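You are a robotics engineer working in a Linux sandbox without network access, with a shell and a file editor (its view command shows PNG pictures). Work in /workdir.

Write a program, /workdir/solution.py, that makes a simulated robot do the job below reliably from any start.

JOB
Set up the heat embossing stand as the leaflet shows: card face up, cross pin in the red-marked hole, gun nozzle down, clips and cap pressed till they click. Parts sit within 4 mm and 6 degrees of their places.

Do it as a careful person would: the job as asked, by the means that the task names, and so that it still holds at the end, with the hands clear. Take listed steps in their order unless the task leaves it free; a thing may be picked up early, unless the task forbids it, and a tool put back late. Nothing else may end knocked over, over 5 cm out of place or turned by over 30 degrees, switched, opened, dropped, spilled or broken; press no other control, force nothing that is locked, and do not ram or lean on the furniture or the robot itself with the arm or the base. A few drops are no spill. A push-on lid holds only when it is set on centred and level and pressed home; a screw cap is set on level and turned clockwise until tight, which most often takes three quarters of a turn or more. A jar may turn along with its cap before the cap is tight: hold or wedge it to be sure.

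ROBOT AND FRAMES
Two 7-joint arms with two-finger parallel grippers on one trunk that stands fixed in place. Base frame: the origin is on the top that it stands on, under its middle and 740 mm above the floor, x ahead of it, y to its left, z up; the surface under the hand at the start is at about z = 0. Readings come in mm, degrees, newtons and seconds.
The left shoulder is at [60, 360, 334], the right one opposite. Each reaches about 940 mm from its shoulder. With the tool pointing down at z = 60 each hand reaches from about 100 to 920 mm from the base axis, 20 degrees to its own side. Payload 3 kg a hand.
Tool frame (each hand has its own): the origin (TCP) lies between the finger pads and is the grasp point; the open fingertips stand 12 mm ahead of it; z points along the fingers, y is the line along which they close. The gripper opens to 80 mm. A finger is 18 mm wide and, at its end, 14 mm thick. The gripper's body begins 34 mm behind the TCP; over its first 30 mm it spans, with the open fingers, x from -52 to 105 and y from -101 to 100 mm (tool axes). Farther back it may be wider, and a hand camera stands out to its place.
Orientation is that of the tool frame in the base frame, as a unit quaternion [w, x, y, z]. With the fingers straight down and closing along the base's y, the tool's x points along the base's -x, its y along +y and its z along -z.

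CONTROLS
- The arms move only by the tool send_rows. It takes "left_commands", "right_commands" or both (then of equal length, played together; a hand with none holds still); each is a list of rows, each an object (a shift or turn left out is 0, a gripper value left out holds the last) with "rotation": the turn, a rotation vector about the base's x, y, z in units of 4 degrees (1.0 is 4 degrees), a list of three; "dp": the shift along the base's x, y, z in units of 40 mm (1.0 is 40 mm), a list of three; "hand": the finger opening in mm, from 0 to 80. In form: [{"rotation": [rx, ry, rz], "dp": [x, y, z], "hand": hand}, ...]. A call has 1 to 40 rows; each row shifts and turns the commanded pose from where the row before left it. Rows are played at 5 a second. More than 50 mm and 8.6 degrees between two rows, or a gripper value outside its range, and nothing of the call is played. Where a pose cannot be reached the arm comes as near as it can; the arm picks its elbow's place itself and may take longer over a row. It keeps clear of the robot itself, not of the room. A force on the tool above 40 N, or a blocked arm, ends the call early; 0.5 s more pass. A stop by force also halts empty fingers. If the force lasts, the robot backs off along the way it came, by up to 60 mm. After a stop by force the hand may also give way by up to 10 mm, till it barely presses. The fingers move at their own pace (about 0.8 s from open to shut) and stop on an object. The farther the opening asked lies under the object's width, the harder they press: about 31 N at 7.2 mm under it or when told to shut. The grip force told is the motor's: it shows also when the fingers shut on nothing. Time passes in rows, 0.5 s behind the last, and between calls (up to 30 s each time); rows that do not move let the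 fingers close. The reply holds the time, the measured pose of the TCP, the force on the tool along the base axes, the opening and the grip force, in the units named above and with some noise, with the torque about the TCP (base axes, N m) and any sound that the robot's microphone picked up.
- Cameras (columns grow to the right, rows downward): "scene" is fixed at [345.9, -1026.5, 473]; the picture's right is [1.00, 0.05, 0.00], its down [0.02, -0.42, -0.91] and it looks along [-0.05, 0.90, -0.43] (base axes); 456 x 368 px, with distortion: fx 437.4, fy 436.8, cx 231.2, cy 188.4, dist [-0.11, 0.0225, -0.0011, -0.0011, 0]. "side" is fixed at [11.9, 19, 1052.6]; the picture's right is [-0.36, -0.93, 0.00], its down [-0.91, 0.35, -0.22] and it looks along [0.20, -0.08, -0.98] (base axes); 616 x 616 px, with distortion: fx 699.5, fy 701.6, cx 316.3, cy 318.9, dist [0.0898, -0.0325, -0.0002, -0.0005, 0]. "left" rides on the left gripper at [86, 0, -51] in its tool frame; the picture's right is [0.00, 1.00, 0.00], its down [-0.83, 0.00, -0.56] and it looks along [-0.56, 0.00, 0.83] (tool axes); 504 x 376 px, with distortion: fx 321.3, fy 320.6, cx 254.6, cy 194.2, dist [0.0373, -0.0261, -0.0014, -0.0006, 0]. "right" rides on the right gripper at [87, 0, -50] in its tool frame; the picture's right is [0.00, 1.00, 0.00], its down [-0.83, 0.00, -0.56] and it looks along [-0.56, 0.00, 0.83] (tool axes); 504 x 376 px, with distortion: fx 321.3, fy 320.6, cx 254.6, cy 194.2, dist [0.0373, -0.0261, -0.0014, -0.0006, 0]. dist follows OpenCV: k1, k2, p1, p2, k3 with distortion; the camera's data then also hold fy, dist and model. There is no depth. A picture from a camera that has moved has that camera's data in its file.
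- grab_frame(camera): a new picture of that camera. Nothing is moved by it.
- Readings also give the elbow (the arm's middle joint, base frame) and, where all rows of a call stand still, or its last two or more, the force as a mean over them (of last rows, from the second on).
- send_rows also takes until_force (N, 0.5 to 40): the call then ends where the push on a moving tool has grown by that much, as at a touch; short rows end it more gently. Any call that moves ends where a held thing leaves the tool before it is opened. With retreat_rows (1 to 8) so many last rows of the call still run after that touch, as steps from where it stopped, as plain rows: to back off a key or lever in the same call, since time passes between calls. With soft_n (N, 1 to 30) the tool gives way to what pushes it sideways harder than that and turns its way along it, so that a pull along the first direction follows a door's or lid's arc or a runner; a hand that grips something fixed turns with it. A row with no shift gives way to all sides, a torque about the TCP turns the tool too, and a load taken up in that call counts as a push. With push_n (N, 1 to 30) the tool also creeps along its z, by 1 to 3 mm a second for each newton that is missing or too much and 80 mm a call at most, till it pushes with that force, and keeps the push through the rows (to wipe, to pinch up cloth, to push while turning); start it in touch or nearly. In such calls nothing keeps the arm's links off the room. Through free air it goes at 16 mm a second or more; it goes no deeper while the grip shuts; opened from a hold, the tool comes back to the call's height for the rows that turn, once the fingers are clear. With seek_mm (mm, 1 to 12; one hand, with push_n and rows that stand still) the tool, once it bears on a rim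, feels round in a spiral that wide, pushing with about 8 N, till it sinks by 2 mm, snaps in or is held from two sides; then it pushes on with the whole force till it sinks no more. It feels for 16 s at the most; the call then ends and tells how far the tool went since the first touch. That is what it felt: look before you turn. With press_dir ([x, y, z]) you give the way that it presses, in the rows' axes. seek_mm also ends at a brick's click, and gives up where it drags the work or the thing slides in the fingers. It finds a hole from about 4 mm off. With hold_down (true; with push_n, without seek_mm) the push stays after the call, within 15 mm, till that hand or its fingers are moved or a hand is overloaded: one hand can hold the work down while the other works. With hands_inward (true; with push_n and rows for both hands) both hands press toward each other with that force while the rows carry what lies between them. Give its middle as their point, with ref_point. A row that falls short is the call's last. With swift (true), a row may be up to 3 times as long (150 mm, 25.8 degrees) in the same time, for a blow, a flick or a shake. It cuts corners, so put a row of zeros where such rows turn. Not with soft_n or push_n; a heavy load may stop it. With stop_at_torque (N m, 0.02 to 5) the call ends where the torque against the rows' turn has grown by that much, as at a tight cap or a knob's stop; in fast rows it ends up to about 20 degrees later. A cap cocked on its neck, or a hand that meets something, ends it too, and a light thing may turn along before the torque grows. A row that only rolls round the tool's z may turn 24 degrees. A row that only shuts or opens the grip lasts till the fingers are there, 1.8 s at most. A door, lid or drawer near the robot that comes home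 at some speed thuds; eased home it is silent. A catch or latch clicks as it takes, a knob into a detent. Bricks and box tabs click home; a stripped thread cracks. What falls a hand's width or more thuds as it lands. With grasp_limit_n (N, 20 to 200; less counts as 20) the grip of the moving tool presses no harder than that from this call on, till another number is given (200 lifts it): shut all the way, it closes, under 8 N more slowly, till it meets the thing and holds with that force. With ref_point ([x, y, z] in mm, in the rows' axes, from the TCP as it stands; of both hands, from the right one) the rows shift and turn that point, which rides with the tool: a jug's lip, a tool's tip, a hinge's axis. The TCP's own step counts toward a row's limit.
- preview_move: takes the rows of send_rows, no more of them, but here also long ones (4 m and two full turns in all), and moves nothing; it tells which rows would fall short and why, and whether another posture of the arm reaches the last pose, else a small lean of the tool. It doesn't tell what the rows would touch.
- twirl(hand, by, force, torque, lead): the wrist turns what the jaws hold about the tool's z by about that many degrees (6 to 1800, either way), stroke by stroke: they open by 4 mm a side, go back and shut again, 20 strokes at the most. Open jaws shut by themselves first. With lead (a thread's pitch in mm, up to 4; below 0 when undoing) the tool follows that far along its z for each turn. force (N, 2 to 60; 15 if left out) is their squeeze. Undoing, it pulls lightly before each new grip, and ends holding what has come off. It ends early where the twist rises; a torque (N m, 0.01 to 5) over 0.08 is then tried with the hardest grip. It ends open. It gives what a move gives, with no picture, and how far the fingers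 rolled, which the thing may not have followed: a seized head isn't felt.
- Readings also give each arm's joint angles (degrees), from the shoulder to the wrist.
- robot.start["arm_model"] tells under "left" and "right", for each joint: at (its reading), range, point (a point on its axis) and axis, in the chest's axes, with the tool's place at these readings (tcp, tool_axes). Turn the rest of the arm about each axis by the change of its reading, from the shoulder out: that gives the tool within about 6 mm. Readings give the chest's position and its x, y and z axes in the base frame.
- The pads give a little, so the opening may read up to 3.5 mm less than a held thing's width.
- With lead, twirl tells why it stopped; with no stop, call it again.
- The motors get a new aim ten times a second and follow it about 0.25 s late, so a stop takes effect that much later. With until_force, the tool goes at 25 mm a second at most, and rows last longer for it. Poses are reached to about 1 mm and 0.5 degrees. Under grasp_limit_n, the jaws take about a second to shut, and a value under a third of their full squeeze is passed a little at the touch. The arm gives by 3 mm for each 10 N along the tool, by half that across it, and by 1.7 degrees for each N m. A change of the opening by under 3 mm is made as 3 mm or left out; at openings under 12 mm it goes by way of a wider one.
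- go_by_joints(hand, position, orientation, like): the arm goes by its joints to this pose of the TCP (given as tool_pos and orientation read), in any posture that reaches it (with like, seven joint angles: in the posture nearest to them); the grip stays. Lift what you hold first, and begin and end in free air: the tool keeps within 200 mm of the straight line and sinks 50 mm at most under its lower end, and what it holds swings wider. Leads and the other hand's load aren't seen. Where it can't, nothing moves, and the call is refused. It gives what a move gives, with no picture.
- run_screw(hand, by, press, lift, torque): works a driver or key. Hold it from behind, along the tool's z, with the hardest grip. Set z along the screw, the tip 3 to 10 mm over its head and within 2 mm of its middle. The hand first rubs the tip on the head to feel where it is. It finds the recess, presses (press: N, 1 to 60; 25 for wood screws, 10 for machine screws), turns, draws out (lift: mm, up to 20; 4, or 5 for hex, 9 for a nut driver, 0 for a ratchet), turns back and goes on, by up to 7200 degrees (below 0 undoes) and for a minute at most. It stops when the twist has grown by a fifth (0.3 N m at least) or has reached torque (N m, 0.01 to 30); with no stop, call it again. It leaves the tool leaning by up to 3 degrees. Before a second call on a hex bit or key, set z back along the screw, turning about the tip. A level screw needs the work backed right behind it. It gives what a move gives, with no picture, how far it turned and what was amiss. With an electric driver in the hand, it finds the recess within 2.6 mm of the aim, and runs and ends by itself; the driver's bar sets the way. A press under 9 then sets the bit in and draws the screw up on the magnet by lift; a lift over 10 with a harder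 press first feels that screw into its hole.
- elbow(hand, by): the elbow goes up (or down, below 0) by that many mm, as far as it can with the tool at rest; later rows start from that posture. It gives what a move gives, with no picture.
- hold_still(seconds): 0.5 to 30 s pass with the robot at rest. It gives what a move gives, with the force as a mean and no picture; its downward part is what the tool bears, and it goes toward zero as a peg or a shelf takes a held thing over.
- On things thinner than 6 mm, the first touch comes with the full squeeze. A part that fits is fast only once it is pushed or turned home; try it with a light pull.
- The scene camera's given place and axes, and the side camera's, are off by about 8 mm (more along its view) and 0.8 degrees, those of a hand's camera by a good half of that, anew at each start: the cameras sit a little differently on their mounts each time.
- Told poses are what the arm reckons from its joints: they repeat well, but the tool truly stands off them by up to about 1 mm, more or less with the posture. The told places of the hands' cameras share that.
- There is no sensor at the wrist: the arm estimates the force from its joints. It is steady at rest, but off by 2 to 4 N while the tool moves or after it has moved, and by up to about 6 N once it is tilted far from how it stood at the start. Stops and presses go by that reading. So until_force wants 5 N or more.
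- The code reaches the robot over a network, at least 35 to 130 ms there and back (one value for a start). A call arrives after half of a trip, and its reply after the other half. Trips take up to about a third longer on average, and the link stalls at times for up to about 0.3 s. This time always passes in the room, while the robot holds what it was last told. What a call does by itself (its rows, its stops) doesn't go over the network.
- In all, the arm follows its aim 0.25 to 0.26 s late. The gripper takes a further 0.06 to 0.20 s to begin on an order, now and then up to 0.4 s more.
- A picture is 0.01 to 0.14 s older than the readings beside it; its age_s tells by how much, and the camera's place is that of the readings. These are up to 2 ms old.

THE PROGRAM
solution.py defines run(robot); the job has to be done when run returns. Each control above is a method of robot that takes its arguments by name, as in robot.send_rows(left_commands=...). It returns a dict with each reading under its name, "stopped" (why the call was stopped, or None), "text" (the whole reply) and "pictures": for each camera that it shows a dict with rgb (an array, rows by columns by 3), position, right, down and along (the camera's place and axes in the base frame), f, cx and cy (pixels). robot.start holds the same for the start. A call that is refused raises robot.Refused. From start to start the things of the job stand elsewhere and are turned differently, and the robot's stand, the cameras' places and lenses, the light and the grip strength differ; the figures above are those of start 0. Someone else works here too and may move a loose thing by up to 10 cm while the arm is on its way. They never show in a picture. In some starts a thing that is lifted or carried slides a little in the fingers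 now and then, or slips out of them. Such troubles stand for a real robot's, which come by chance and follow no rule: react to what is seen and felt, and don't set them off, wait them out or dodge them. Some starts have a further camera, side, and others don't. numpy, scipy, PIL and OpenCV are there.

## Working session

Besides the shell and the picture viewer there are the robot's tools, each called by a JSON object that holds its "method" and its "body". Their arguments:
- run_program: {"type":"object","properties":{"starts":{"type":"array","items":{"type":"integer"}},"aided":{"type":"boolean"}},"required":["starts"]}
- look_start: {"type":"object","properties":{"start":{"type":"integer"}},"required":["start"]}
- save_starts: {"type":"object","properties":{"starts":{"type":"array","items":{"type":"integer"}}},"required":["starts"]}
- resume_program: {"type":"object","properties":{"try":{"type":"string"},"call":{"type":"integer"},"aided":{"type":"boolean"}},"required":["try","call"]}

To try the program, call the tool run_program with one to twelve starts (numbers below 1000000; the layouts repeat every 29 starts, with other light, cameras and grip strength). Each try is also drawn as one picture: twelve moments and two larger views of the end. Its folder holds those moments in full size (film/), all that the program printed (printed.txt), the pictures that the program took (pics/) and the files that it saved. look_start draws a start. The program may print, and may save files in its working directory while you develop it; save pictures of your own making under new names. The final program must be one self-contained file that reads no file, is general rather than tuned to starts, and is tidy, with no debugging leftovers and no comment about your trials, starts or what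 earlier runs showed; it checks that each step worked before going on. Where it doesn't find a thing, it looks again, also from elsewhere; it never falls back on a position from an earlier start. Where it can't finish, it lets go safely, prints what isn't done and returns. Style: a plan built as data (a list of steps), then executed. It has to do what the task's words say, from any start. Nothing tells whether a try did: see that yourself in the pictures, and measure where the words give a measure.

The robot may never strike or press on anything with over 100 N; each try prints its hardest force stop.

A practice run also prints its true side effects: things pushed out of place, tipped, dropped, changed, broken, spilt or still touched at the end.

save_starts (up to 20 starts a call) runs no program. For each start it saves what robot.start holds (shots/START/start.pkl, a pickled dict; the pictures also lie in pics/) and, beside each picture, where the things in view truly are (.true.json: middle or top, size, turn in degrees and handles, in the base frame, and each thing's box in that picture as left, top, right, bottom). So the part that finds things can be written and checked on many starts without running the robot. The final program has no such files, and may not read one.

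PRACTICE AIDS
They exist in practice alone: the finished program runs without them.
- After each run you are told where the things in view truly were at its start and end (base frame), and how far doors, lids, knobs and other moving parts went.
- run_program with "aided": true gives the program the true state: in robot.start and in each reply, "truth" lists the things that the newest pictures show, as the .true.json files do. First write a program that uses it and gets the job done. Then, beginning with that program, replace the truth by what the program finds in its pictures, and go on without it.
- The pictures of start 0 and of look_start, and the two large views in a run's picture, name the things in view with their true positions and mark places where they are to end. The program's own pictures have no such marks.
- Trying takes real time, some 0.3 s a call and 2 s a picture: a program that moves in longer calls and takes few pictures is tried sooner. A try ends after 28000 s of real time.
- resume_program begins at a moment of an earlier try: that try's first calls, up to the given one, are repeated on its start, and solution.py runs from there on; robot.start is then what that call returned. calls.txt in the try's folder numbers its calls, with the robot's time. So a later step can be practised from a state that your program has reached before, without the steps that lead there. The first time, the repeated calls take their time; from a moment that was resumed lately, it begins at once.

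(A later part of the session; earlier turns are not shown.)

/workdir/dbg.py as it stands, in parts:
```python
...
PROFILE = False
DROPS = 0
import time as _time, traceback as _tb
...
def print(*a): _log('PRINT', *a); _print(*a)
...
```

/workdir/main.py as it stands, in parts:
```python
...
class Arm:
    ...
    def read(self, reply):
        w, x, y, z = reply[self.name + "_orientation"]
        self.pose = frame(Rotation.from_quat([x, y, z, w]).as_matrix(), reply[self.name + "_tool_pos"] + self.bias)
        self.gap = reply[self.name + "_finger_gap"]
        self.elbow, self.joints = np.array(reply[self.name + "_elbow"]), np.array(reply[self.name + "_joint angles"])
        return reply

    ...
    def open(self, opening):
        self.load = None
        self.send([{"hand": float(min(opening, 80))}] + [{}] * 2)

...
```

```bash
cd /workdir; cat src/e_arm.py src/g_planning.py
```

```text
# ---------------------------------------------------------------- moving an arm

def posture(side, tools):
    """For tool poses, about how an arm with its elbow up stands: its reach and its three wrist joints."""
    shoulder, axis = SHOULDER * [1, side, 1], tools[..., :3, 2]
    flange = wrist = tools[..., :3, 3] - 212 * axis
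    for _ in range(4):
        out, reach = unit(wrist - shoulder), distance(wrist, shoulder)
        normal = unit(np.cross(Z, out))
        droop = (np.arccos(np.clip((reach ** 2 + 47600) / (786 * reach), -1, 1)) + 0.21)[..., None]
        forearm = np.cos(droop) * out - np.sin(droop) * np.cross(out, normal)
        back = unit(dot(forearm, axis)[..., None] * axis - forearm + 0.7 * np.cross(normal, axis))
        wrist = flange + 88 * back
    spin = side * np.degrees(np.arctan2(dot(back, tools[..., :3, 1]), dot(back, tools[..., :3, 0])))
    bend = np.degrees(np.arctan2(-dot(forearm, back), dot(forearm, axis)))
    return reach, angle(np.cross(axis, back), normal), bend, (spin + 225) % 360 - 180


def strain(value, easy, limit):
    """Nothing while a value is easy, rising to one at its limit, and endless beyond."""
    share = np.maximum((value - easy) / (limit - easy), 0)
    return np.where(share > 1, np.inf, share ** 2)


def awkwardness(side, tools):
    reach, roll, bend, spin = posture(side, tools)
    clearance = distance(carry(tools, -110 * Z)[..., :2], SHOULDER[:2] * [1, -side])
    return (2 * strain(clearance, 280, 140) + 2 * strain(reach, 560, 705) + 3 * strain(reach, 380, 250)
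            + 2 * strain(roll, 40, 150) + 3 * strain(bend, 25, -24) + strain(np.abs(spin), 0, 156)
            + 2 * strain(angle(tools[..., :3, 2], -Z), 0, 100))


def line(start, end, length=45, degrees=8, twist=0):
    """Poses from start to end in even steps, with so many whole extra turns about the tool's z."""
    bow = swing(start[:3, 2], end[:3, 2])
    roll = turn_between(turn(bow) @ start, end) @ end[:3, 2] + 360 * twist
    count = int(max(distance(start[:3, 3], end[:3, 3]) / length, np.hypot(np.linalg.norm(bow), roll) / degrees)) + 1
    return [frame((turn(share * bow) @ start @ turn(share * roll * Z))[:3, :3],
                  start[:3, 3] + share * (end[:3, 3] - start[:3, 3])) for share in np.arange(1, count + 1) / count]


def sweep(side, start, end):
    """The line from start to end that keeps the last joint of the wrist within its range."""
    def excursion(poses):
        return np.abs(np.unwrap(posture(side, np.array([start] + poses))[3], period=360)).max()

    return min((line(start, end, twist=twist) for twist in (0, 1, -1)), key=excursion)


def backed(tool, length):
    return tool @ shift(-length * Z)


class Linkage:
    """The joints of an arm, as the robot describes them."""

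    def __init__(self, start, name):
        self.model = {key: np.array(value, float) for key, value in start["arm_model"][name].items()}
        self.chest = frame(np.transpose(start["chest axes"]), start["chest position"])

    def stand(self, joints):
        """The axis of each joint, a point on each axis, and the tool's pose."""
        model, pose, axes, points = self.model, self.chest, [], []
        for axis, point, change in zip(model["axis"], model["point"], joints - model["at"]):
            axes.append(pose[:3, :3] @ axis)
            points.append(carry(pose, point))
            pose = pose @ turn(change * axis, point)
        return np.array(axes), np.array(points), pose @ frame(model["tool_axes"].T, model["tcp"])

    def forearm(self, joints, poses):
        """Points from elbow to wrist at each pose of a path, which the arm follows by the least turning.

        None if a joint would pass its range or whip round: there is no telling where the elbow goes then.
        """
        low, high = self.model["range"].T
        track = []
        for pose in poses:
            before = joints
            for _ in range(3):
                axes, points, tool = self.stand(joints)
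                rates = np.c_[np.radians(np.cross(axes, tool[:3, 3] - points)), axes].T
                joints = joints + np.linalg.pinv(rates) @ np.r_[pose[:3, 3] - tool[:3, 3], turn_between(tool, pose)]
            if np.abs(joints - before).max() > 28 or np.maximum(low - joints, joints - high).max() > 6:
                return None
            track.append(np.linspace(points[3], points[4], len(FOREARM)))
        return np.array(track)


class Arm:
    """One arm with its hand and camera."""

    def __init__(self, robot, name):
        self.robot, self.name, self.side, self.linkage = robot, name, SIDES[name], Linkage(robot.start, name)
        self.mount, self.load, self.span, self.clicks, self.shunned = Mount(), None, 0, 0, []
        self.parking = frame(DOWN[:3, :3], [560, 360 * self.side, 470])
        self.bias, self.sightings = np.zeros(3), np.c_[np.diag([0.15] * 3 + [0.05] * 3), np.zeros(6)]
        self.read(robot.start)
        self.view(robot.start)

    def read(self, reply):
        w, x, y, z = reply[self.name + "_orientation"]
        self.pose = frame(Rotation.from_quat([x, y, z, w]).as_matrix(), reply[self.name + "_tool_pos"] + self.bias)
        self.gap = reply[self.name + "_finger_gap"]
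        self.elbow, self.joints = np.array(reply[self.name + "_elbow"]), np.array(reply[self.name + "_joint angles"])
        return reply

    def view(self, reply):
        """The reply's picture.

        The told places of camera and tool disagree by a bias in the base frame and by a shift that turns with
        the hand; least squares over all pictures tell the two apart.
        """
        view, told = View(reply["pictures"][self.name], self.gap, self.mount), shift(-self.bias) @ self.pose
        nominal = told @ CAMERA
        self.sightings = np.r_[self.sightings, np.c_[np.eye(3), nominal[:3, :3], view.told[:3, 3] - nominal[:3, 3]]]
        self.bias, self.mount.told = np.split(np.linalg.lstsq(self.sightings[:, :6], self.sightings[:, 6])[0], 2)
        self.pose = shift(self.bias) @ told
        return view

    def look(self):
        self.send([{}] * 2)
        return self.view(self.robot.grab_frame(camera=self.name))

    def rows(self, poses):
        return [{"dp": ((b[:3, 3] - a[:3, 3]) / 40).tolist(), "rotation": (turn_between(a, b) / 4).tolist()}
                for a, b in zip([self.pose] + poses, poses)]

    def send(self, rows, **options):
        """Play rows; tell whether the call was stopped."""
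        try:
            reply = self.read(self.robot.send_rows(**{self.name + "_commands": rows}, **options))
        except self.robot.Refused as refusal:
            raise Trouble(f"the {self.name} arm refused a move ({refusal})") from refusal
        self.clicks += any(sound in str(reply.get("heard")) for sound in ("snap", "click"))
        if self.load and self.gap < max(self.span - 6, 1):
            part, self.load = self.load, None
            body = Body(part.kind.shape, self.pose @ part.in_hand)
            part.body, part.lost = body.moved(shift((20 - body.middle[2]) * Z)), True
            raise Trouble(f"the {part.name} has left the fingers")
        return reply["stopped"] is not None

    def reaches(self, poses, obstacles):
        """Whether the arm can follow these poses from where it is, with its forearm clear of the obstacles."""
        track = self.linkage.forearm(self.joints, [self.pose] + poses)
        if track is None:
            return False
        spare = np.min([body.gap(track.reshape(-1, 3)) for body in obstacles], 0).reshape(len(track), -1) - FOREARM
        if (spare < np.minimum(spare[0] - 10, 0)).any():
            return False
        rows = self.rows(poses[::-len(poses) // 39][::-1])
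        try:
            reply = self.robot.preview_move(**{self.name + "_commands": rows})
        except self.robot.Refused:
            return False
        return not any("would fall short" in key for key in reply)

    def follow(self, poses, opening=None):
        """Go through free air."""
        rows = self.rows(poses)
        if opening:
            rows[0]["hand"] = float(opening)
        for first in range(0, len(rows), 40):
            if self.send(rows[first:first + 40]):
                raise Trouble(f"the {self.name} arm was stopped on its way")
        if not near(self.pose, poses[-1], 4, 2) and near(self.pose, poses[-1], 30, 10):
            self.send(self.rows(line(self.pose, poses[-1], 10)) + [{}])
        if not near(self.pose, poses[-1], 6, 3):
            raise Trouble(f"the {self.name} arm fell short")

    def raise_elbow(self):
        """The elbow swivels aside from move to move; bring it back over the line from shoulder to wrist."""
        shoulder = SHOULDER * [1, self.side, 1]
        if abs((self.elbow - shoulder) @ unit(np.cross(Z, carry(self.pose, -212 * Z) - shoulder))) > 70:
            with suppress(self.robot.Refused):
                self.read(self.robot.elbow(hand=self.name, by=300))

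    def untwist(self):
        """At the parking pose, undo the twist that the joints have gathered."""
        if np.abs(self.joints - PARKED_JOINTS).max() > 25:
            with suppress(self.robot.Refused):
                self.read(self.robot.go_by_joints(hand=self.name, position=self.parking[:3, 3].tolist(),
                                                  orientation=[0, 0, 1, 0], like=PARKED_JOINTS))

    def settle(self, pose, tip):
        """Come to rest at a pose close by, as exactly as the arm can at this point of the tool's frame."""
        for within in np.arange(0.4, 0.9, 0.07):
            if near(self.pose @ shift(tip), pose @ shift(tip), within, within):
                return
            if self.send(self.rows(line(self.pose, pose, 4, 2)) + [{}], until_force=12):
                return

    def feel(self, pose, step=2.0, force=7):
        """Go straight toward a pose till something is touched; tell whether it was."""
        return self.send(self.rows(line(self.pose, pose, max(step, distance(self.pose[:3, 3], pose[:3, 3]) / 39))),
                         until_force=force)

    def wiggle(self, axes):
        """Bear lightly along the third axis and circle a little, so that a part held up on a rim drops in."""
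        pressed = shift(2 * axes[:, 2]) @ self.pose
        self.send(self.rows([shift(radius * axes @ [np.cos(phase), np.sin(phase), 0])
                             @ turn(0.6 * radius * np.sin(1.5 * phase) * axes[:, 2], pressed[:3, 3]) @ pressed
                             for radius in (0.7, 1.4) for phase in np.arange(10) * np.pi / 5] + [pressed]),
                  until_force=20)

    def press(self, direction, step=1.0):
        """Push along a direction till a click is heard or the force stops the arm, then ease off."""
        start, clicks = self.pose, self.clicks
        for depth in np.arange(2 * step, 24, 2 * step):
            if self.send([{"dp": (step / 40 * direction).tolist()}] * 2):
                return
            if self.clicks > clicks:
                break
        lead = depth - (self.pose[:3, 3] - start[:3, 3]) @ direction
        self.send([{"dp": (-lead / 40 * direction).tolist()}, {}])

    def open(self, opening):
        self.load = None
        self.send([{"hand": float(min(opening, 80))}] + [{}] * 2)

    def shut(self, squeeze=200):
        self.send([{"hand": 0.0}] + [{}] * 3, grasp_limit_n=squeeze)

    def aimed(self, point, heading, tilt, length):
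        """The tool pose that shows a point in the middle of the picture, from so far."""
        tool = turn(heading * Z) @ turn(tilt * Y) @ DOWN
        return shift(point - carry(tool @ CAMERA, length * Z)) @ tool


# ---------------------------------------------------------------- planning grips and paths

STAND_OFF = 45
PLAY_TO_TAKE, PLAY_TO_LEAVE = 12, 8
BERTH = 8
HEADROOM = 14
MIDDLE = 370
REGRIP, MAKESHIFT, TIGHT = 6, 12, 20


@dataclass(eq=False)
class Place:
    """Where a part goes: its pose on a host, and from how far it goes there along which of its own axes.

    The hand aims beyond the pose and is content within the slack; it then presses on by the preload, or till
    the part clicks. The leeway says how far off the part may be measured, across its way and along it.
    A part that bears others is never drawn out again.
    """
    host: Part
    pose: np.ndarray
    travel: float = 15
    way: tuple = (0, 0, -1)
    clicks: bool = False
    bears: bool = False
    slack: float = 1.8
    beyond: float = 2
    preload: float = 0
    stride: float = 1.5
    leeway: tuple = (3.2, 3.2)

    @property
    def goal(self):
        return self.host.body.pose @ self.pose if self.host else self.pose

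    @property
    def direction(self):
        return self.goal[:3, :3] @ self.way

    def offset(self, part):
        """How far the part's middle is off, across the way and along it."""
        off = carry(inverse(self.goal), part.body.middle) - part.kind.shape.middle
        return np.linalg.norm(np.cross(off, self.way)), off @ self.way

    def holds(self, part, grace=0):
        """Whether the part, as last measured, sits here; the grace widens the leeway."""
        off = inverse(self.goal) @ part.body.pose
        spin = np.degrees(np.arctan2(off[1, 0], off[0, 0]))
        return (all(np.abs(self.offset(part)) - grace < self.leeway) and angle(off[:3, 2], Z) < 2 + self.leeway[0]
                and np.abs((spin - np.array(part.kind.spins) + 180) % 360 - 180).min() < 5.1)

    def on_way(self, part):
        """Whether the part is somewhere on the last straight stretch to this place."""
        aside, along = self.offset(part)
        return aside < 8 and -self.travel < along < 10


def resting_place(pose):
    return Place(None, pose, way=tuple(-pose[2, :3]))


@dataclass(eq=False)
class Leg:
    """One grip on a part: the arm, the tool's pose where it takes the part, and where it leaves it."""
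    arm: Arm
    taking: np.ndarray
    leaving: np.ndarray
    grip: Grip
    place: Place


def room(tools, points, needs, obstacles, enough=20):
    """For each tool pose, the room to spare round each point that rides on the tool, up to enough."""
    spots = carry(np.reshape(tools, (-1, 4, 4)), points).reshape(-1, 3)
    reach = enough + needs.max()
    gaps = np.full(len(spots), reach, float)
    for body in obstacles:
        close = body.close(spots, reach)
        if len(close):
            gaps[close] = np.minimum(gaps[close], body.gap(spots[close]))
    return gaps.reshape(-1, len(points)) - needs


def crowding(tools, gap, obstacles, weight=1):
    """For each tool pose, a cost for the hand's nearness to obstacles: steep where tight, endless near a touch."""
    points, needs = hand_points(round(gap))
    costs = np.full(len(tools), np.inf)
    likely = np.flatnonzero(room(tools, points[::23], 0.3 * needs[::23], obstacles, 1).min(1) >= 0)
    for some in np.array_split(likely, len(likely) // 100 + 1):
        spare = room(tools[some], points, needs, obstacles, 8)
        costs[some] = (weight * strain(spare[:, needs > 2].min(1).clip(0), 8, -1)
                       + 8 * np.sqrt(strain((-spare / needs).max(1), 0, 0.7)))
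    return costs


def strikes(tool, obstacles):
    """Whether the palm or the wrist would touch an obstacle."""
    points, needs = hand_points(0)
    return (room(tool, points, needs, obstacles) + needs)[0, needs > 3].min() < 0


def kinship(tools, other):
    """One for tool poses that equal the other, fading within some 20 degrees or 60 mm."""
    return np.exp(-np.square((tools - other) / [0.5, 0.5, 0.5, 60]).sum((-1, -2)))


def stances(scene, part, grips, pose, play, lead, loyalty=0):
    """For each arm and grip, the cost of the best tool pose at the part in this pose, and that tool pose.

    The hand must have room there, on its way off along the fingers, and where it is led in from; it should
    keep a wider berth of loose parts. Loyalty is the rebate for a pose that the hand already stands before.
    """
    spins = np.array([turn(spin * Z) for spin in part.kind.spins])
    tools = pose @ spins @ np.array([grip.pose for grip in grips])[:, None]
    widths = np.array([[grip.width] for grip in grips])
    costs = np.array([awkwardness(arm.side, tools) for arm in scene.arms])
    for cost, arm in zip(costs, scene.arms):
        cost -= loyalty * kinship(tools, backed(arm.pose, -STAND_OFF))
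        for failed in arm.shunned:
            cost += 3 * kinship(tools, failed) + 15 * kinship(tools, failed) ** 25
    around = scene.obstacles(part)
    everything = around + [Body(part.kind.shape, pose)]
    checks = [(tools, play, everything, 1, np.inf),
              (backed(tools, STAND_OFF / 2), play, everything, 0, np.inf),
              (backed(tools, STAND_OFF), play, everything, 0, np.inf),
              (shift(lead) @ tools, play, around, 0.3, np.inf),
              (tools, play + BERTH, [other.body for other in scene.loose(part)], 0, 2.5)]
    for width, (moved, opening, obstacles, weight, most) in itertools.product(np.unique(widths), checks):
        usable = np.isfinite(costs).any(0) & (widths == width)
        costs[:, usable] += np.minimum(crowding(moved[usable], width + opening, obstacles, weight), most)
    return costs.min(2), tools[np.arange(len(tools)), np.argmin(costs, 2)]


def free_places(scene, part):
    """Ways to set a part down on the two emptiest spots of the board."""
    low, high = BOARD.bounds
    spots = carry(scene.board.pose, patch(np.arange(low[0] + 50, high[0] - 40, 15),
                                          np.arange(low[1] + 50, high[1] - 40, 15), [high[2]]))
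    things = [body for body in scene.obstacles(part) if body not in (TABLE, scene.board)]
    space = np.min([body.gap(spots + 8 * Z) for body in things], 0).clip(0, 130)
    space += 0.25 * np.minimum(spots[:, 0], 330) - 0.05 * np.abs(spots[:, 1])
    places = []
    for _ in range(2):
        spot = spots[np.argmax(space)]
        space[distance(spots, spot) < 150] = -np.inf
        for lean in [lean for lean in part.kind.lies + part.kind.tips if lean < 180]:
            for yaw in range(0, 360, 360 if lean == 0 and len(part.kind.spins) > 2 else 45):
                pose = shift(spot) @ turn(yaw * Z) @ turn(lean * Y) @ shift(-part.kind.shape.middle)
                body = set_on([scene.board], Body(part.kind.shape, pose))
                if min(thing.gap(body.points).min() for thing in things) > 10:
                    places.append(resting_place(body.pose))
    return places


def best_leg(scene, part, place, loyalty=0, spares=()):
    """The next grip that brings a part toward its place, by way of free spots if need be; None if there is none."""
    grips = [*part.kind.grips, *spares]

    def leaving(place):
        return stances(scene, part, grips, place.goal, PLAY_TO_LEAVE, -place.travel * place.direction)

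    def joint(a, b):
        return a[0] + b[0] + [grip.cost for grip in grips]

    start, end = stances(scene, part, grips, part.body.pose, PLAY_TO_TAKE, 20 * Z, loyalty), leaving(place)
    end[0][:, len(part.kind.grips):] += MAKESHIFT * bool(place.host)
    options = [(joint(start, end), end, place)]
    if options[0][0].min() > REGRIP + start[0].min():
        spots = {spot: leaving(spot) for spot in free_places(scene, part)}
        last = {spot: joint(there, end).min() + REGRIP for spot, there in spots.items()}
        for spot, there in spots.items():
            rest = min([last[spot]] + [joint(there, spots[other]).min() + REGRIP + last[other] for other in spots])
            options.append((joint(start, there) + rest, there, spot))
    costs, there, place_next = min(options, key=lambda option: option[0].min())
    if costs.min() > TIGHT and part.kind.spares and not spares:
        return best_leg(scene, part, place, loyalty, part.kind.spares)
    if np.isinf(costs.min()):
        return None
    index = np.unravel_index(np.argmin(costs), costs.shape)
    return Leg(scene.arms[index[0]], start[1][index], there[1][index], grips[index[1]], place_next)


def upright(tool):
    return turn(swing(tool[:3, 2], -Z), tool[:3, 3]) @ tool


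def through(poses, length=45):
    return [pose for a, b in zip(poses, poses[1:]) for pose in line(a, b, length)]


def crossing(side, start, end, pull, erect):
    """Poses from start to end, pulled toward the middle of the worktop and with the hand erect if asked."""
    poses = sweep(side, start, end)
    if erect:
        poses = line(start, upright(start)) + sweep(side, upright(start), upright(end)) + line(upright(end), end)
    shares = pull * np.sin(np.pi * np.arange(1, len(poses) + 1) / len(poses))
    return [shift(share * (MIDDLE - carry(pose, -110 * Z)[0]) * X) @ pose for share, pose in zip(shares, poses)]


def routes(scene, arm, start, end, gap, part=None, in_hand=None):
    """Paths up, across and down, each as low as the things on the way allow, the straighter ones first."""
    hand = points, needs = hand_points(round(gap))
    if part:
        load = carry(in_hand, part.kind.shape.skin[0])
        points, needs = np.vstack([points, load]), np.r_[needs, [3] * len(load)]
    obstacles, things = scene.obstacles(part), scene.things(part)
    direct = line(start, end, 8, 3)
    if len(direct) < 4 and room(direct, points, needs, obstacles).min() >= 0:
        yield line(start, end)
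    least = min(0, room([start, end], *hand, obstacles).min()) - 1.5
    for erect, pull in itertools.product((False, True), (0, 0.5, 1)):
        for height in np.arange(min(start[2, 3], end[2, 3]), 500, 20):
            up, over = (shift(max(height - pose[2, 3], 0) * Z) @ pose for pose in (start, end))
            across = [up] + crossing(arm.side, up, over, pull, erect)
            if room(across, points, needs, things).min() < HEADROOM:
                continue
            probes = through(across, 16)
            if (room(probes, points, needs, things).min() >= HEADROOM
                    and room(probes, points, needs, TRUNK + scene.walls).min() >= least):
                if room(line(start, up, 8) + line(over, end, 8), *hand, obstacles).min() >= least:
                    yield through([start] + across + [end])
                break
```

```bash
cd /workdir; sed -n 1,40p src/a_geometry.py; cat src/d_finding.py; cat build.py
```

```text
"""Set up the heat embossing stand as its leaflet shows.

Every part is described by a few prisms. The hand cameras find it by its colour and measure it by
fitting the edges of those prisms; the same prisms serve to plan grips and paths that touch nothing
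else. Lengths are in mm, angles in degrees, forces in N; poses are 4 x 4 matrices in the base frame.
"""
import itertools
from contextlib import suppress
from copy import copy
from dataclasses import dataclass, field, replace
from functools import cache, cached_property

import cv2
import numpy as np
from scipy.spatial.transform import Rotation

X, Y, Z = np.eye(3)


class Trouble(Exception):
    """A step did not work; the text says what was seen or felt."""


# ---------------------------------------------------------------- poses

def unit(vectors):
    return vectors / np.maximum(np.linalg.norm(vectors, axis=-1, keepdims=True), 1e-9)


def dot(a, b):
    return (a * b).sum(-1)


def frame(rotation, position):
    pose = np.eye(4)
    pose[:3, :3], pose[:3, 3] = rotation, position
    return pose


def shift(vector):
# ---------------------------------------------------------------- finding things

CELL = 3
FOUND, CONFIRMED, CLEAR = 0.36, 0.42, 0.65
WORKTOP = (np.array([20, -640]), np.array([745, 595]))
LEVELS = np.arange(1, 60, 2)


def floor_height(floors, points):
    """The height of the table, the board or the base's plate under each point."""
    heights = np.zeros(len(points))
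    for floor in floors:
        plate = floor.shape.prisms[0]
        within = (np.abs(carry(inverse(floor.pose), points)[:, :2]) < plate.half[:2] - 2.5).all(1)
        heights[within] = np.maximum(heights[within], floor.pose[2, 3] + plate.heights[1])
    return heights


def set_on(floors, body):
    points = body.points
    return body.moved(shift(Z * np.max(floor_height(floors, points) - points[:, 2])))


def relief(things, points):
    """The highest of the levels that the things reach over each point."""
    heights, points = np.zeros(len(points)), points * [1, 1, 0]
    for thing in things:
        close = thing.close(points, 0)
        gaps = thing.gap((points[close, None] + LEVELS[:, None] * Z).reshape(-1, 3))
        heights[close] = np.maximum(heights[close], (LEVELS * (gaps.reshape(-1, len(LEVELS)) < 1)).max(1))
    return heights


def settled(things, body):
    """The body lowered and tipped till its middle is as low as the things under it allow."""
    tips = patch(range(-14, 15), range(-14, 15), [0])
    for _ in range(2):
        lifts = np.radians(tips) @ np.cross(body.points - body.middle, Z).T
        rises = np.quantile(relief(things, body.points) - body.points[:, 2] - lifts, 0.98, axis=1)
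        lowest = np.argmin(rises + 0.01 * distance(tips, 0))
        body = body.moved(shift(rises[lowest] * Z) @ turn(tips[lowest], body.middle))
    return body


def seen_from_above(views, points, paints, screens):
    """Maps of how much a grid of points looks like each paint."""
    maps, total = {paint: np.zeros(points.shape[:2]) for paint in paints}, np.full(points.shape[:2], 1e-3)
    for view in views:
        pixels, seen = view.project(points)
        if seen.any():
            seen[seen] = view.sees(points[seen], None, screens)
            weight, tones = unit(view.eye - points[seen])[:, 2] ** 6, lookup(view.tones, pixels)[seen]
            total[seen] += weight
            for paint in paints:
                maps[paint][seen] += weight * likeness(tones, paint)
    return {paint: np.float32(image / total) for paint, image in maps.items()}


def stencil(body):
    """For each paint, a filter that answers to the body's look from above."""
    count = int(np.abs(body.points[:, :2]).max() / CELL) + 4
    x, y = np.meshgrid(*[np.arange(-count, count + 1.0) * CELL] * 2, indexing="ij")
    back = inverse(body.pose)
    below, eye = carry(back, np.c_[x.ravel(), y.ravel(), np.full(x.size, -300)]), carry(back, 1e6 * Z)
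    shown = np.full(x.size, "-", object)
    for prism in sorted(body.shape.prisms, key=lambda p: carry(body.pose, p.middle + p.half[2] * Z)[2]):
        shown[prism.hides(below, eye, 0.35 * prism.bevel)] = prism.paint
    shown = shown.reshape(x.shape)
    inside = shown != "-"
    rim = cv2.dilate(np.uint8(inside), np.ones((7, 7), np.uint8)) > cv2.dilate(np.uint8(inside), None)
    return {paint: np.float32(((shown == paint) - 0.6 * (shown == paint).sum() * rim / rim.sum()) / inside.sum())
            for paint in set(shown[inside]) - {None}}


def likely_places(shape, lean, yaws, views, region=WORKTOP, floors=(), others=(), piled=False):
    """The bodies of this shape, leaning so, that best match by colour: on the bare floors, or piled on the others."""
    body = set_on([], Body(shape, turn(lean * Y) @ shift(-shape.middle)))
    widest = max(shape.prisms, key=lambda p: p.half[0] * p.half[1])
    height = max(carry(body.pose, widest.middle + end * widest.half[2] * Z)[2] for end in (1, -1))
    x, y = np.meshgrid(*(np.arange(low, high, CELL) for low, high in zip(*region)), indexing="ij")
    grid = np.c_[x.ravel(), y.ravel(), np.zeros(x.size)]
    bare, tops = floor_height(floors, grid).reshape(x.shape), relief(others, grid).reshape(x.shape)
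    ground = np.dstack([x, y, np.maximum(bare, tops * piled)])
    screens = [other for other in others if other.shape.radius > 200]
    maps = seen_from_above(views, ground + height * Z, {p.paint for p in shape.prisms} - {None}, screens)
    for paint, image in maps.items():
        twins = [Body(Shape([prism]), other.pose) for other in others for prism in other.shape.prisms
                 if prism.paint and likeness(hues(PAINTS[prism.paint]), paint) > 0.5]
        image[cv2.dilate(relief(twins, grid).reshape(x.shape), None) > 0] *= 0.4
    scores = np.array([sum(cv2.filter2D(maps[paint], -1, kernel, borderType=cv2.BORDER_REPLICATE)
                           for paint, kernel in stencil(body.moved(turn(yaw * Z))).items()) for yaw in yaws])
    taken = cv2.dilate(np.uint8(tops > bare + 3), np.ones((5, 5), np.uint8))
    scores[:, (taken != piled) | (relief(screens, grid).reshape(x.shape) > 0)] = -1
    found = []
    for _ in range(5):
        k, i, j = np.unravel_index(np.argmax(scores), scores.shape)
        found.append(body.moved(shift(ground[i, j]) @ turn(yaws[k] * Z)))
        alike = np.abs((yaws - yaws[k] + 180) % 360 - 180) < 50
        scores[np.ix_(alike, *(np.abs(np.arange(size) - at) < 6 for size, at in zip(x.shape, (i, j))))] = -1
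    return found


def best(found):
    """The pair of body and score that scores highest."""
    return max(found, key=lambda each: each[1])


def measure(guess, leans, views, floors, others, reach=6):
    """The best explanation of the views near a guess, resting flat if that will do, and its score."""
    def levelled(body):
        axis = body.pose[:3, 2]
        rest = np.radians(min(leans, key=lambda lean: abs(lean - angle(axis, Z))))
        wanted = np.cos(rest) * Z + np.sin(rest) * unit(axis * [1, 1, 0] + 1e-6 * X)
        return body.moved(turn(swing(axis, wanted), body.middle))

    def rated(body, spread, reach, bonus=0):
        body = fit(body, views, spread, others, reach)
        if set_on(floors, body).middle[2] > body.middle[2] + 0.5:
            body = fit(set_on(floors, body), views, (6, 6, 0.01, 0.01, 0.01, 5), others, 4)
        return body, agreement(body, views, others) * (1 + bonus)

    views = [view for view in views if view.project(guess.middle)[1]]
    views = sorted(views, key=lambda view: distance(view.eye, guess.middle))[:5]
    free = (8, 8, 8, 15, 15, 15)
    found = [rated(guess, free, reach)]
    flat = set_on(floors, levelled(guess))
    low = guess.middle[2] < flat.middle[2] + 25
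    if low and (relief(floors + others, flat.points) > 3 + floor_height(floors, flat.points).min()).any():
        found.append(rated(settled(floors + others, flat), free, reach))
    level = levelled(best(found)[0])
    found.append(rated(level, (3, 3, 3, 0.01, 0.01, 5), 3, 0.04))
    if low:
        found.append(rated(set_on(floors, level), (3, 3, 0.01, 0.01, 0.01, 5), 3, 0.08))
    return best(found)


def measure_widely(guess, leans, views, floors, others):
    """Measure a body; while the match is not clear, also from guesses that are shifted or tipped to each side."""
    found = [measure(guess, leans, views, floors, others, 5)]
    for side in (X, -X, Y, -Y):
        for motion in (shift(14 * side), turn(18 * side, guess.middle)) if best(found)[1] < CLEAR else ():
            body, score = measure(set_on(floors, guess.moved(motion)), leans, views, floors, others, 5)
            found.append((body, 0.88 * score))
    return best(found)


def measure_held(guess, tool, view, others):
    """The best explanation of the view for a body between the fingers; a slide there must show clearly."""
    def fitted(body, spread, reach):
        return fit(body, [view], spread, others, reach, tool[:3, :3], tool[:3, 3])

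    def evidence(body):
        pixels, _, matches = edge_matches(body, view, others)
        spacing = 0.55 * body.shape.step * view.scale(body.middle)
        distinct = 1 / np.exp(-np.square(distance(pixels[:, None], pixels) / spacing)).sum(1)
        return distinct @ (matches - 0.45), distinct.sum()

    stayed, loose = fitted(guess, (1, 0.5, 0.7, 0.7, 2, 0.7), 3), (5, 0.5, 5, 1, 10, 1)
    score, length = evidence(stayed)
    slid = [(fitted(guess, loose, 8), 0.05)]
    slid += [(fitted(guess.moved(tool @ shift([x, 0, z]) @ turn(tip * Y) @ inverse(tool)), loose, 4), 0.12)
             for x in (-6, 0, 6) for z in (-6, 0, 6, 12) for tip in range(-30, 31, 12)]
    return best([(stayed, score)] + [(body, evidence(body)[0] - doubt * (length + 4)) for body, doubt in slid
                                     if Body(PALM, tool).gap(body.points).min() > -2])[0]


def sketch(view, bodies):
    """A mask of the pixels where the view shows the edges of these bodies."""
    mask = np.zeros(view.image.shape[:2], np.uint8)
    for body in bodies:
        points, tangents, _ = view.edges(body, [other for other in bodies if other is not body])
        ends = view.project(points[:, None] + 0.6 * body.shape.step * tangents[:, None] * [[1], [-1]])[0]
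        cv2.polylines(mask, list(np.int32(ends.round())), False, 1, 3)
    return mask


def novelty(body, sketches, others):
    """How far the edges found for a body are enough and its own, not those in the sketches, from 0 to 1."""
    own = shown = 0
    for view, mask in sketches.items():
        pixels, counts, matches = edge_matches(body, view, others)
        columns, rows = np.int32(pixels.round()).T
        own, shown = own + counts * matches @ (1 - mask[rows, columns]), shown + counts @ matches
    return min(1, own / (0.5 * shown + 15))


def search(shape, leans, views, floors, others, region=WORKTOP, guesses=()):
    """The best match for a shape near the guesses or anywhere in the region, and its score.

    A match counts the less, the more it borrows its edges from other things or, away from the guesses, sinks into them.
    """
    def judged(body, score):
        if score < FOUND / 2:
            return body, 0
        if all(distance(body.middle, guess.middle) > 10 for guess in guesses):
            score *= np.interp(min(other.gap(body.points).min() for other in others), (-16, -4), (0, 1))
        return body, score * novelty(body, sketches, others)

    sketches = {view: sketch(view, others) for view in views}
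    found = [(None, 0)] + [judged(*measure(guess, leans, views, floors, others, 8)) for guess in guesses]
    for piled in (False, True):
        for lean in () if piled and best(found)[1] > CLEAR else leans:
            plain = lean % 180 == 0 and all(prism.round for prism in shape.prisms)
            yaws = np.arange(0, 360 if shape.prisms[1:] else 180, 360 if plain else min(15, 500 / shape.radius))
            found += [judged(*measure(set_on(floors, guess), leans, views, floors, others, 8))
                      for guess in likely_places(shape, lean, yaws, views, region, floors, others, piled)]
    tried = []
    for body, score in sorted(found, key=lambda each: -each[1]):
        fresh = score > FOUND / 2 and not any(near(body.pose, pose, 6, 25) for pose in tried)
        if fresh and len(tried) < 3 and best(found)[1] < CLEAR:
            tried.append(body.pose)
            found.append(judged(*measure_widely(body, leans, views, floors, others)))
    return best(found)

import sys,glob
s='\n\n\n'.join(open(f).read().strip() for f in sorted(glob.glob('/workdir/src/*.py')))+'\n'
if 'final' not in sys.argv: s+=open('/workdir/dbg.py').read()+f'ONLY = {sys.argv[1:]}\n'
compile(s,'s','exec'); open('/workdir/solution.py','w').write(s); print(len(s.split('\n')),'lines')
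```

```bash
cd /workdir; grep -l EXC runs/0[45]*/log.txt; python3 - <<'E'
import glob,re,collections
C=collections.Counter(); F=collections.Counter(); n=0
for d in sorted(glob.glob('runs/0[3-5]*_start*')):
    try: t=open(d+'/printed.txt').read()
    except: continue
    if 'drops' in t or 'forced' in t: continue
    if int(d[5:8])<37 or int(d[5:8]) in (38,56): continue
    n+=1; ok='stand is set up' in t
    for p in set(re.findall(r'the (.*?) has left the fingers',t)):
        p=p.split()[-1]; C[p]+=1
        if not ok: F[p]+=1; print(d,p,re.findall('Stopping.*',t))
    if not ok and 'left the fingers' not in t: print(d,'no drop',re.findall('Stopping.*',t))
print(n,C,F)
E
```

```text
runs/037_start18 card ['Stopping, as the card could not be brought to its place.']
runs/037_start19 no drop ['Stopping, as the silver pot could not be brought to its place.']
runs/037_start22 no drop ['Stopping, as the gold pot could not be brought to its place.']
runs/037_start24 no drop ['Stopping, as the second clip could not be brought to its place.']
runs/040_start0 pot ['Stopping, as the pin could not be brought to its place.']
runs/040_start0 pin ['Stopping, as the pin could not be brought to its place.']
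runs/040_start1 pot ['Stopping, as the copper pot could not be brought to its place.']
runs/041_start6 pot ['Stopping, as the pin could not be brought to its place.']
runs/041_start6 tile ['Stopping, as the pin could not be brought to its place.']
runs/042_start10 holder ['Stopping, as the holder could not be brought to its place.']
runs/042_start10 column ['Stopping, as the holder could not be brought to its place.']
runs/042_start14 holder ['Stopping, as the holder could not be brought to its place.']
runs/042_start15 holder ['Stopping, as the holder could not be brought to its place.']
runs/042_start15 column ['Stopping, as the holder could not be brought to its place.']
runs/042_start6 pot ['Stopping, as the cap could not be brought to its place.']
runs/042_start6 holder ['Stopping, as the cap could not be brought to its place.']
runs/042_start6 column ['Stopping, as the cap could not be brought to its place.']
runs/042_start6 cap ['Stopping, as the cap could not be brought to its place.']
runs/042_start9 holder ['Stopping, as the cap could not be brought to its place.']
runs/042_start9 cap ['Stopping, as the cap could not be brought to its place.']
runs/043_start105 no drop ['Stopping, as the gun could not be brought to its place.']
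runs/044_start105 no drop []
runs/045_start105 no drop []
runs/047_start107 no drop ['Stopping, as the copper pot could not be brought to its place.']
runs/048_start100 no drop []
runs/048_start104 no drop []
runs/049_start116 no drop ['Stopping, as the pin could not be brought to its place.']
runs/050_start128 card ['Stopping, as the card could not be brought to its place.']
runs/050_start132 no drop ['Stopping, as the tile could not be brought to its place.']
146 Counter({'pot': 24, 'card': 12, 'column': 10, 'tile': 9, 'holder': 8, 'clip': 4, 'cap': 3, 'pin': 3, 'gun': 1}) Counter({'holder': 5, 'pot': 4, 'column': 3, 'card': 2, 'cap': 2, 'pin': 1, 'tile': 1})
```

```bash
cd /workdir; sed -i 's/^DROPS = 0/DROPS = 2/; s/^DROP_POOL = .*/DROP_POOL = ["cap", "holder", "gun", "pin"]/' dbg.py; python3 build.py
```

```text
2261 lines
```

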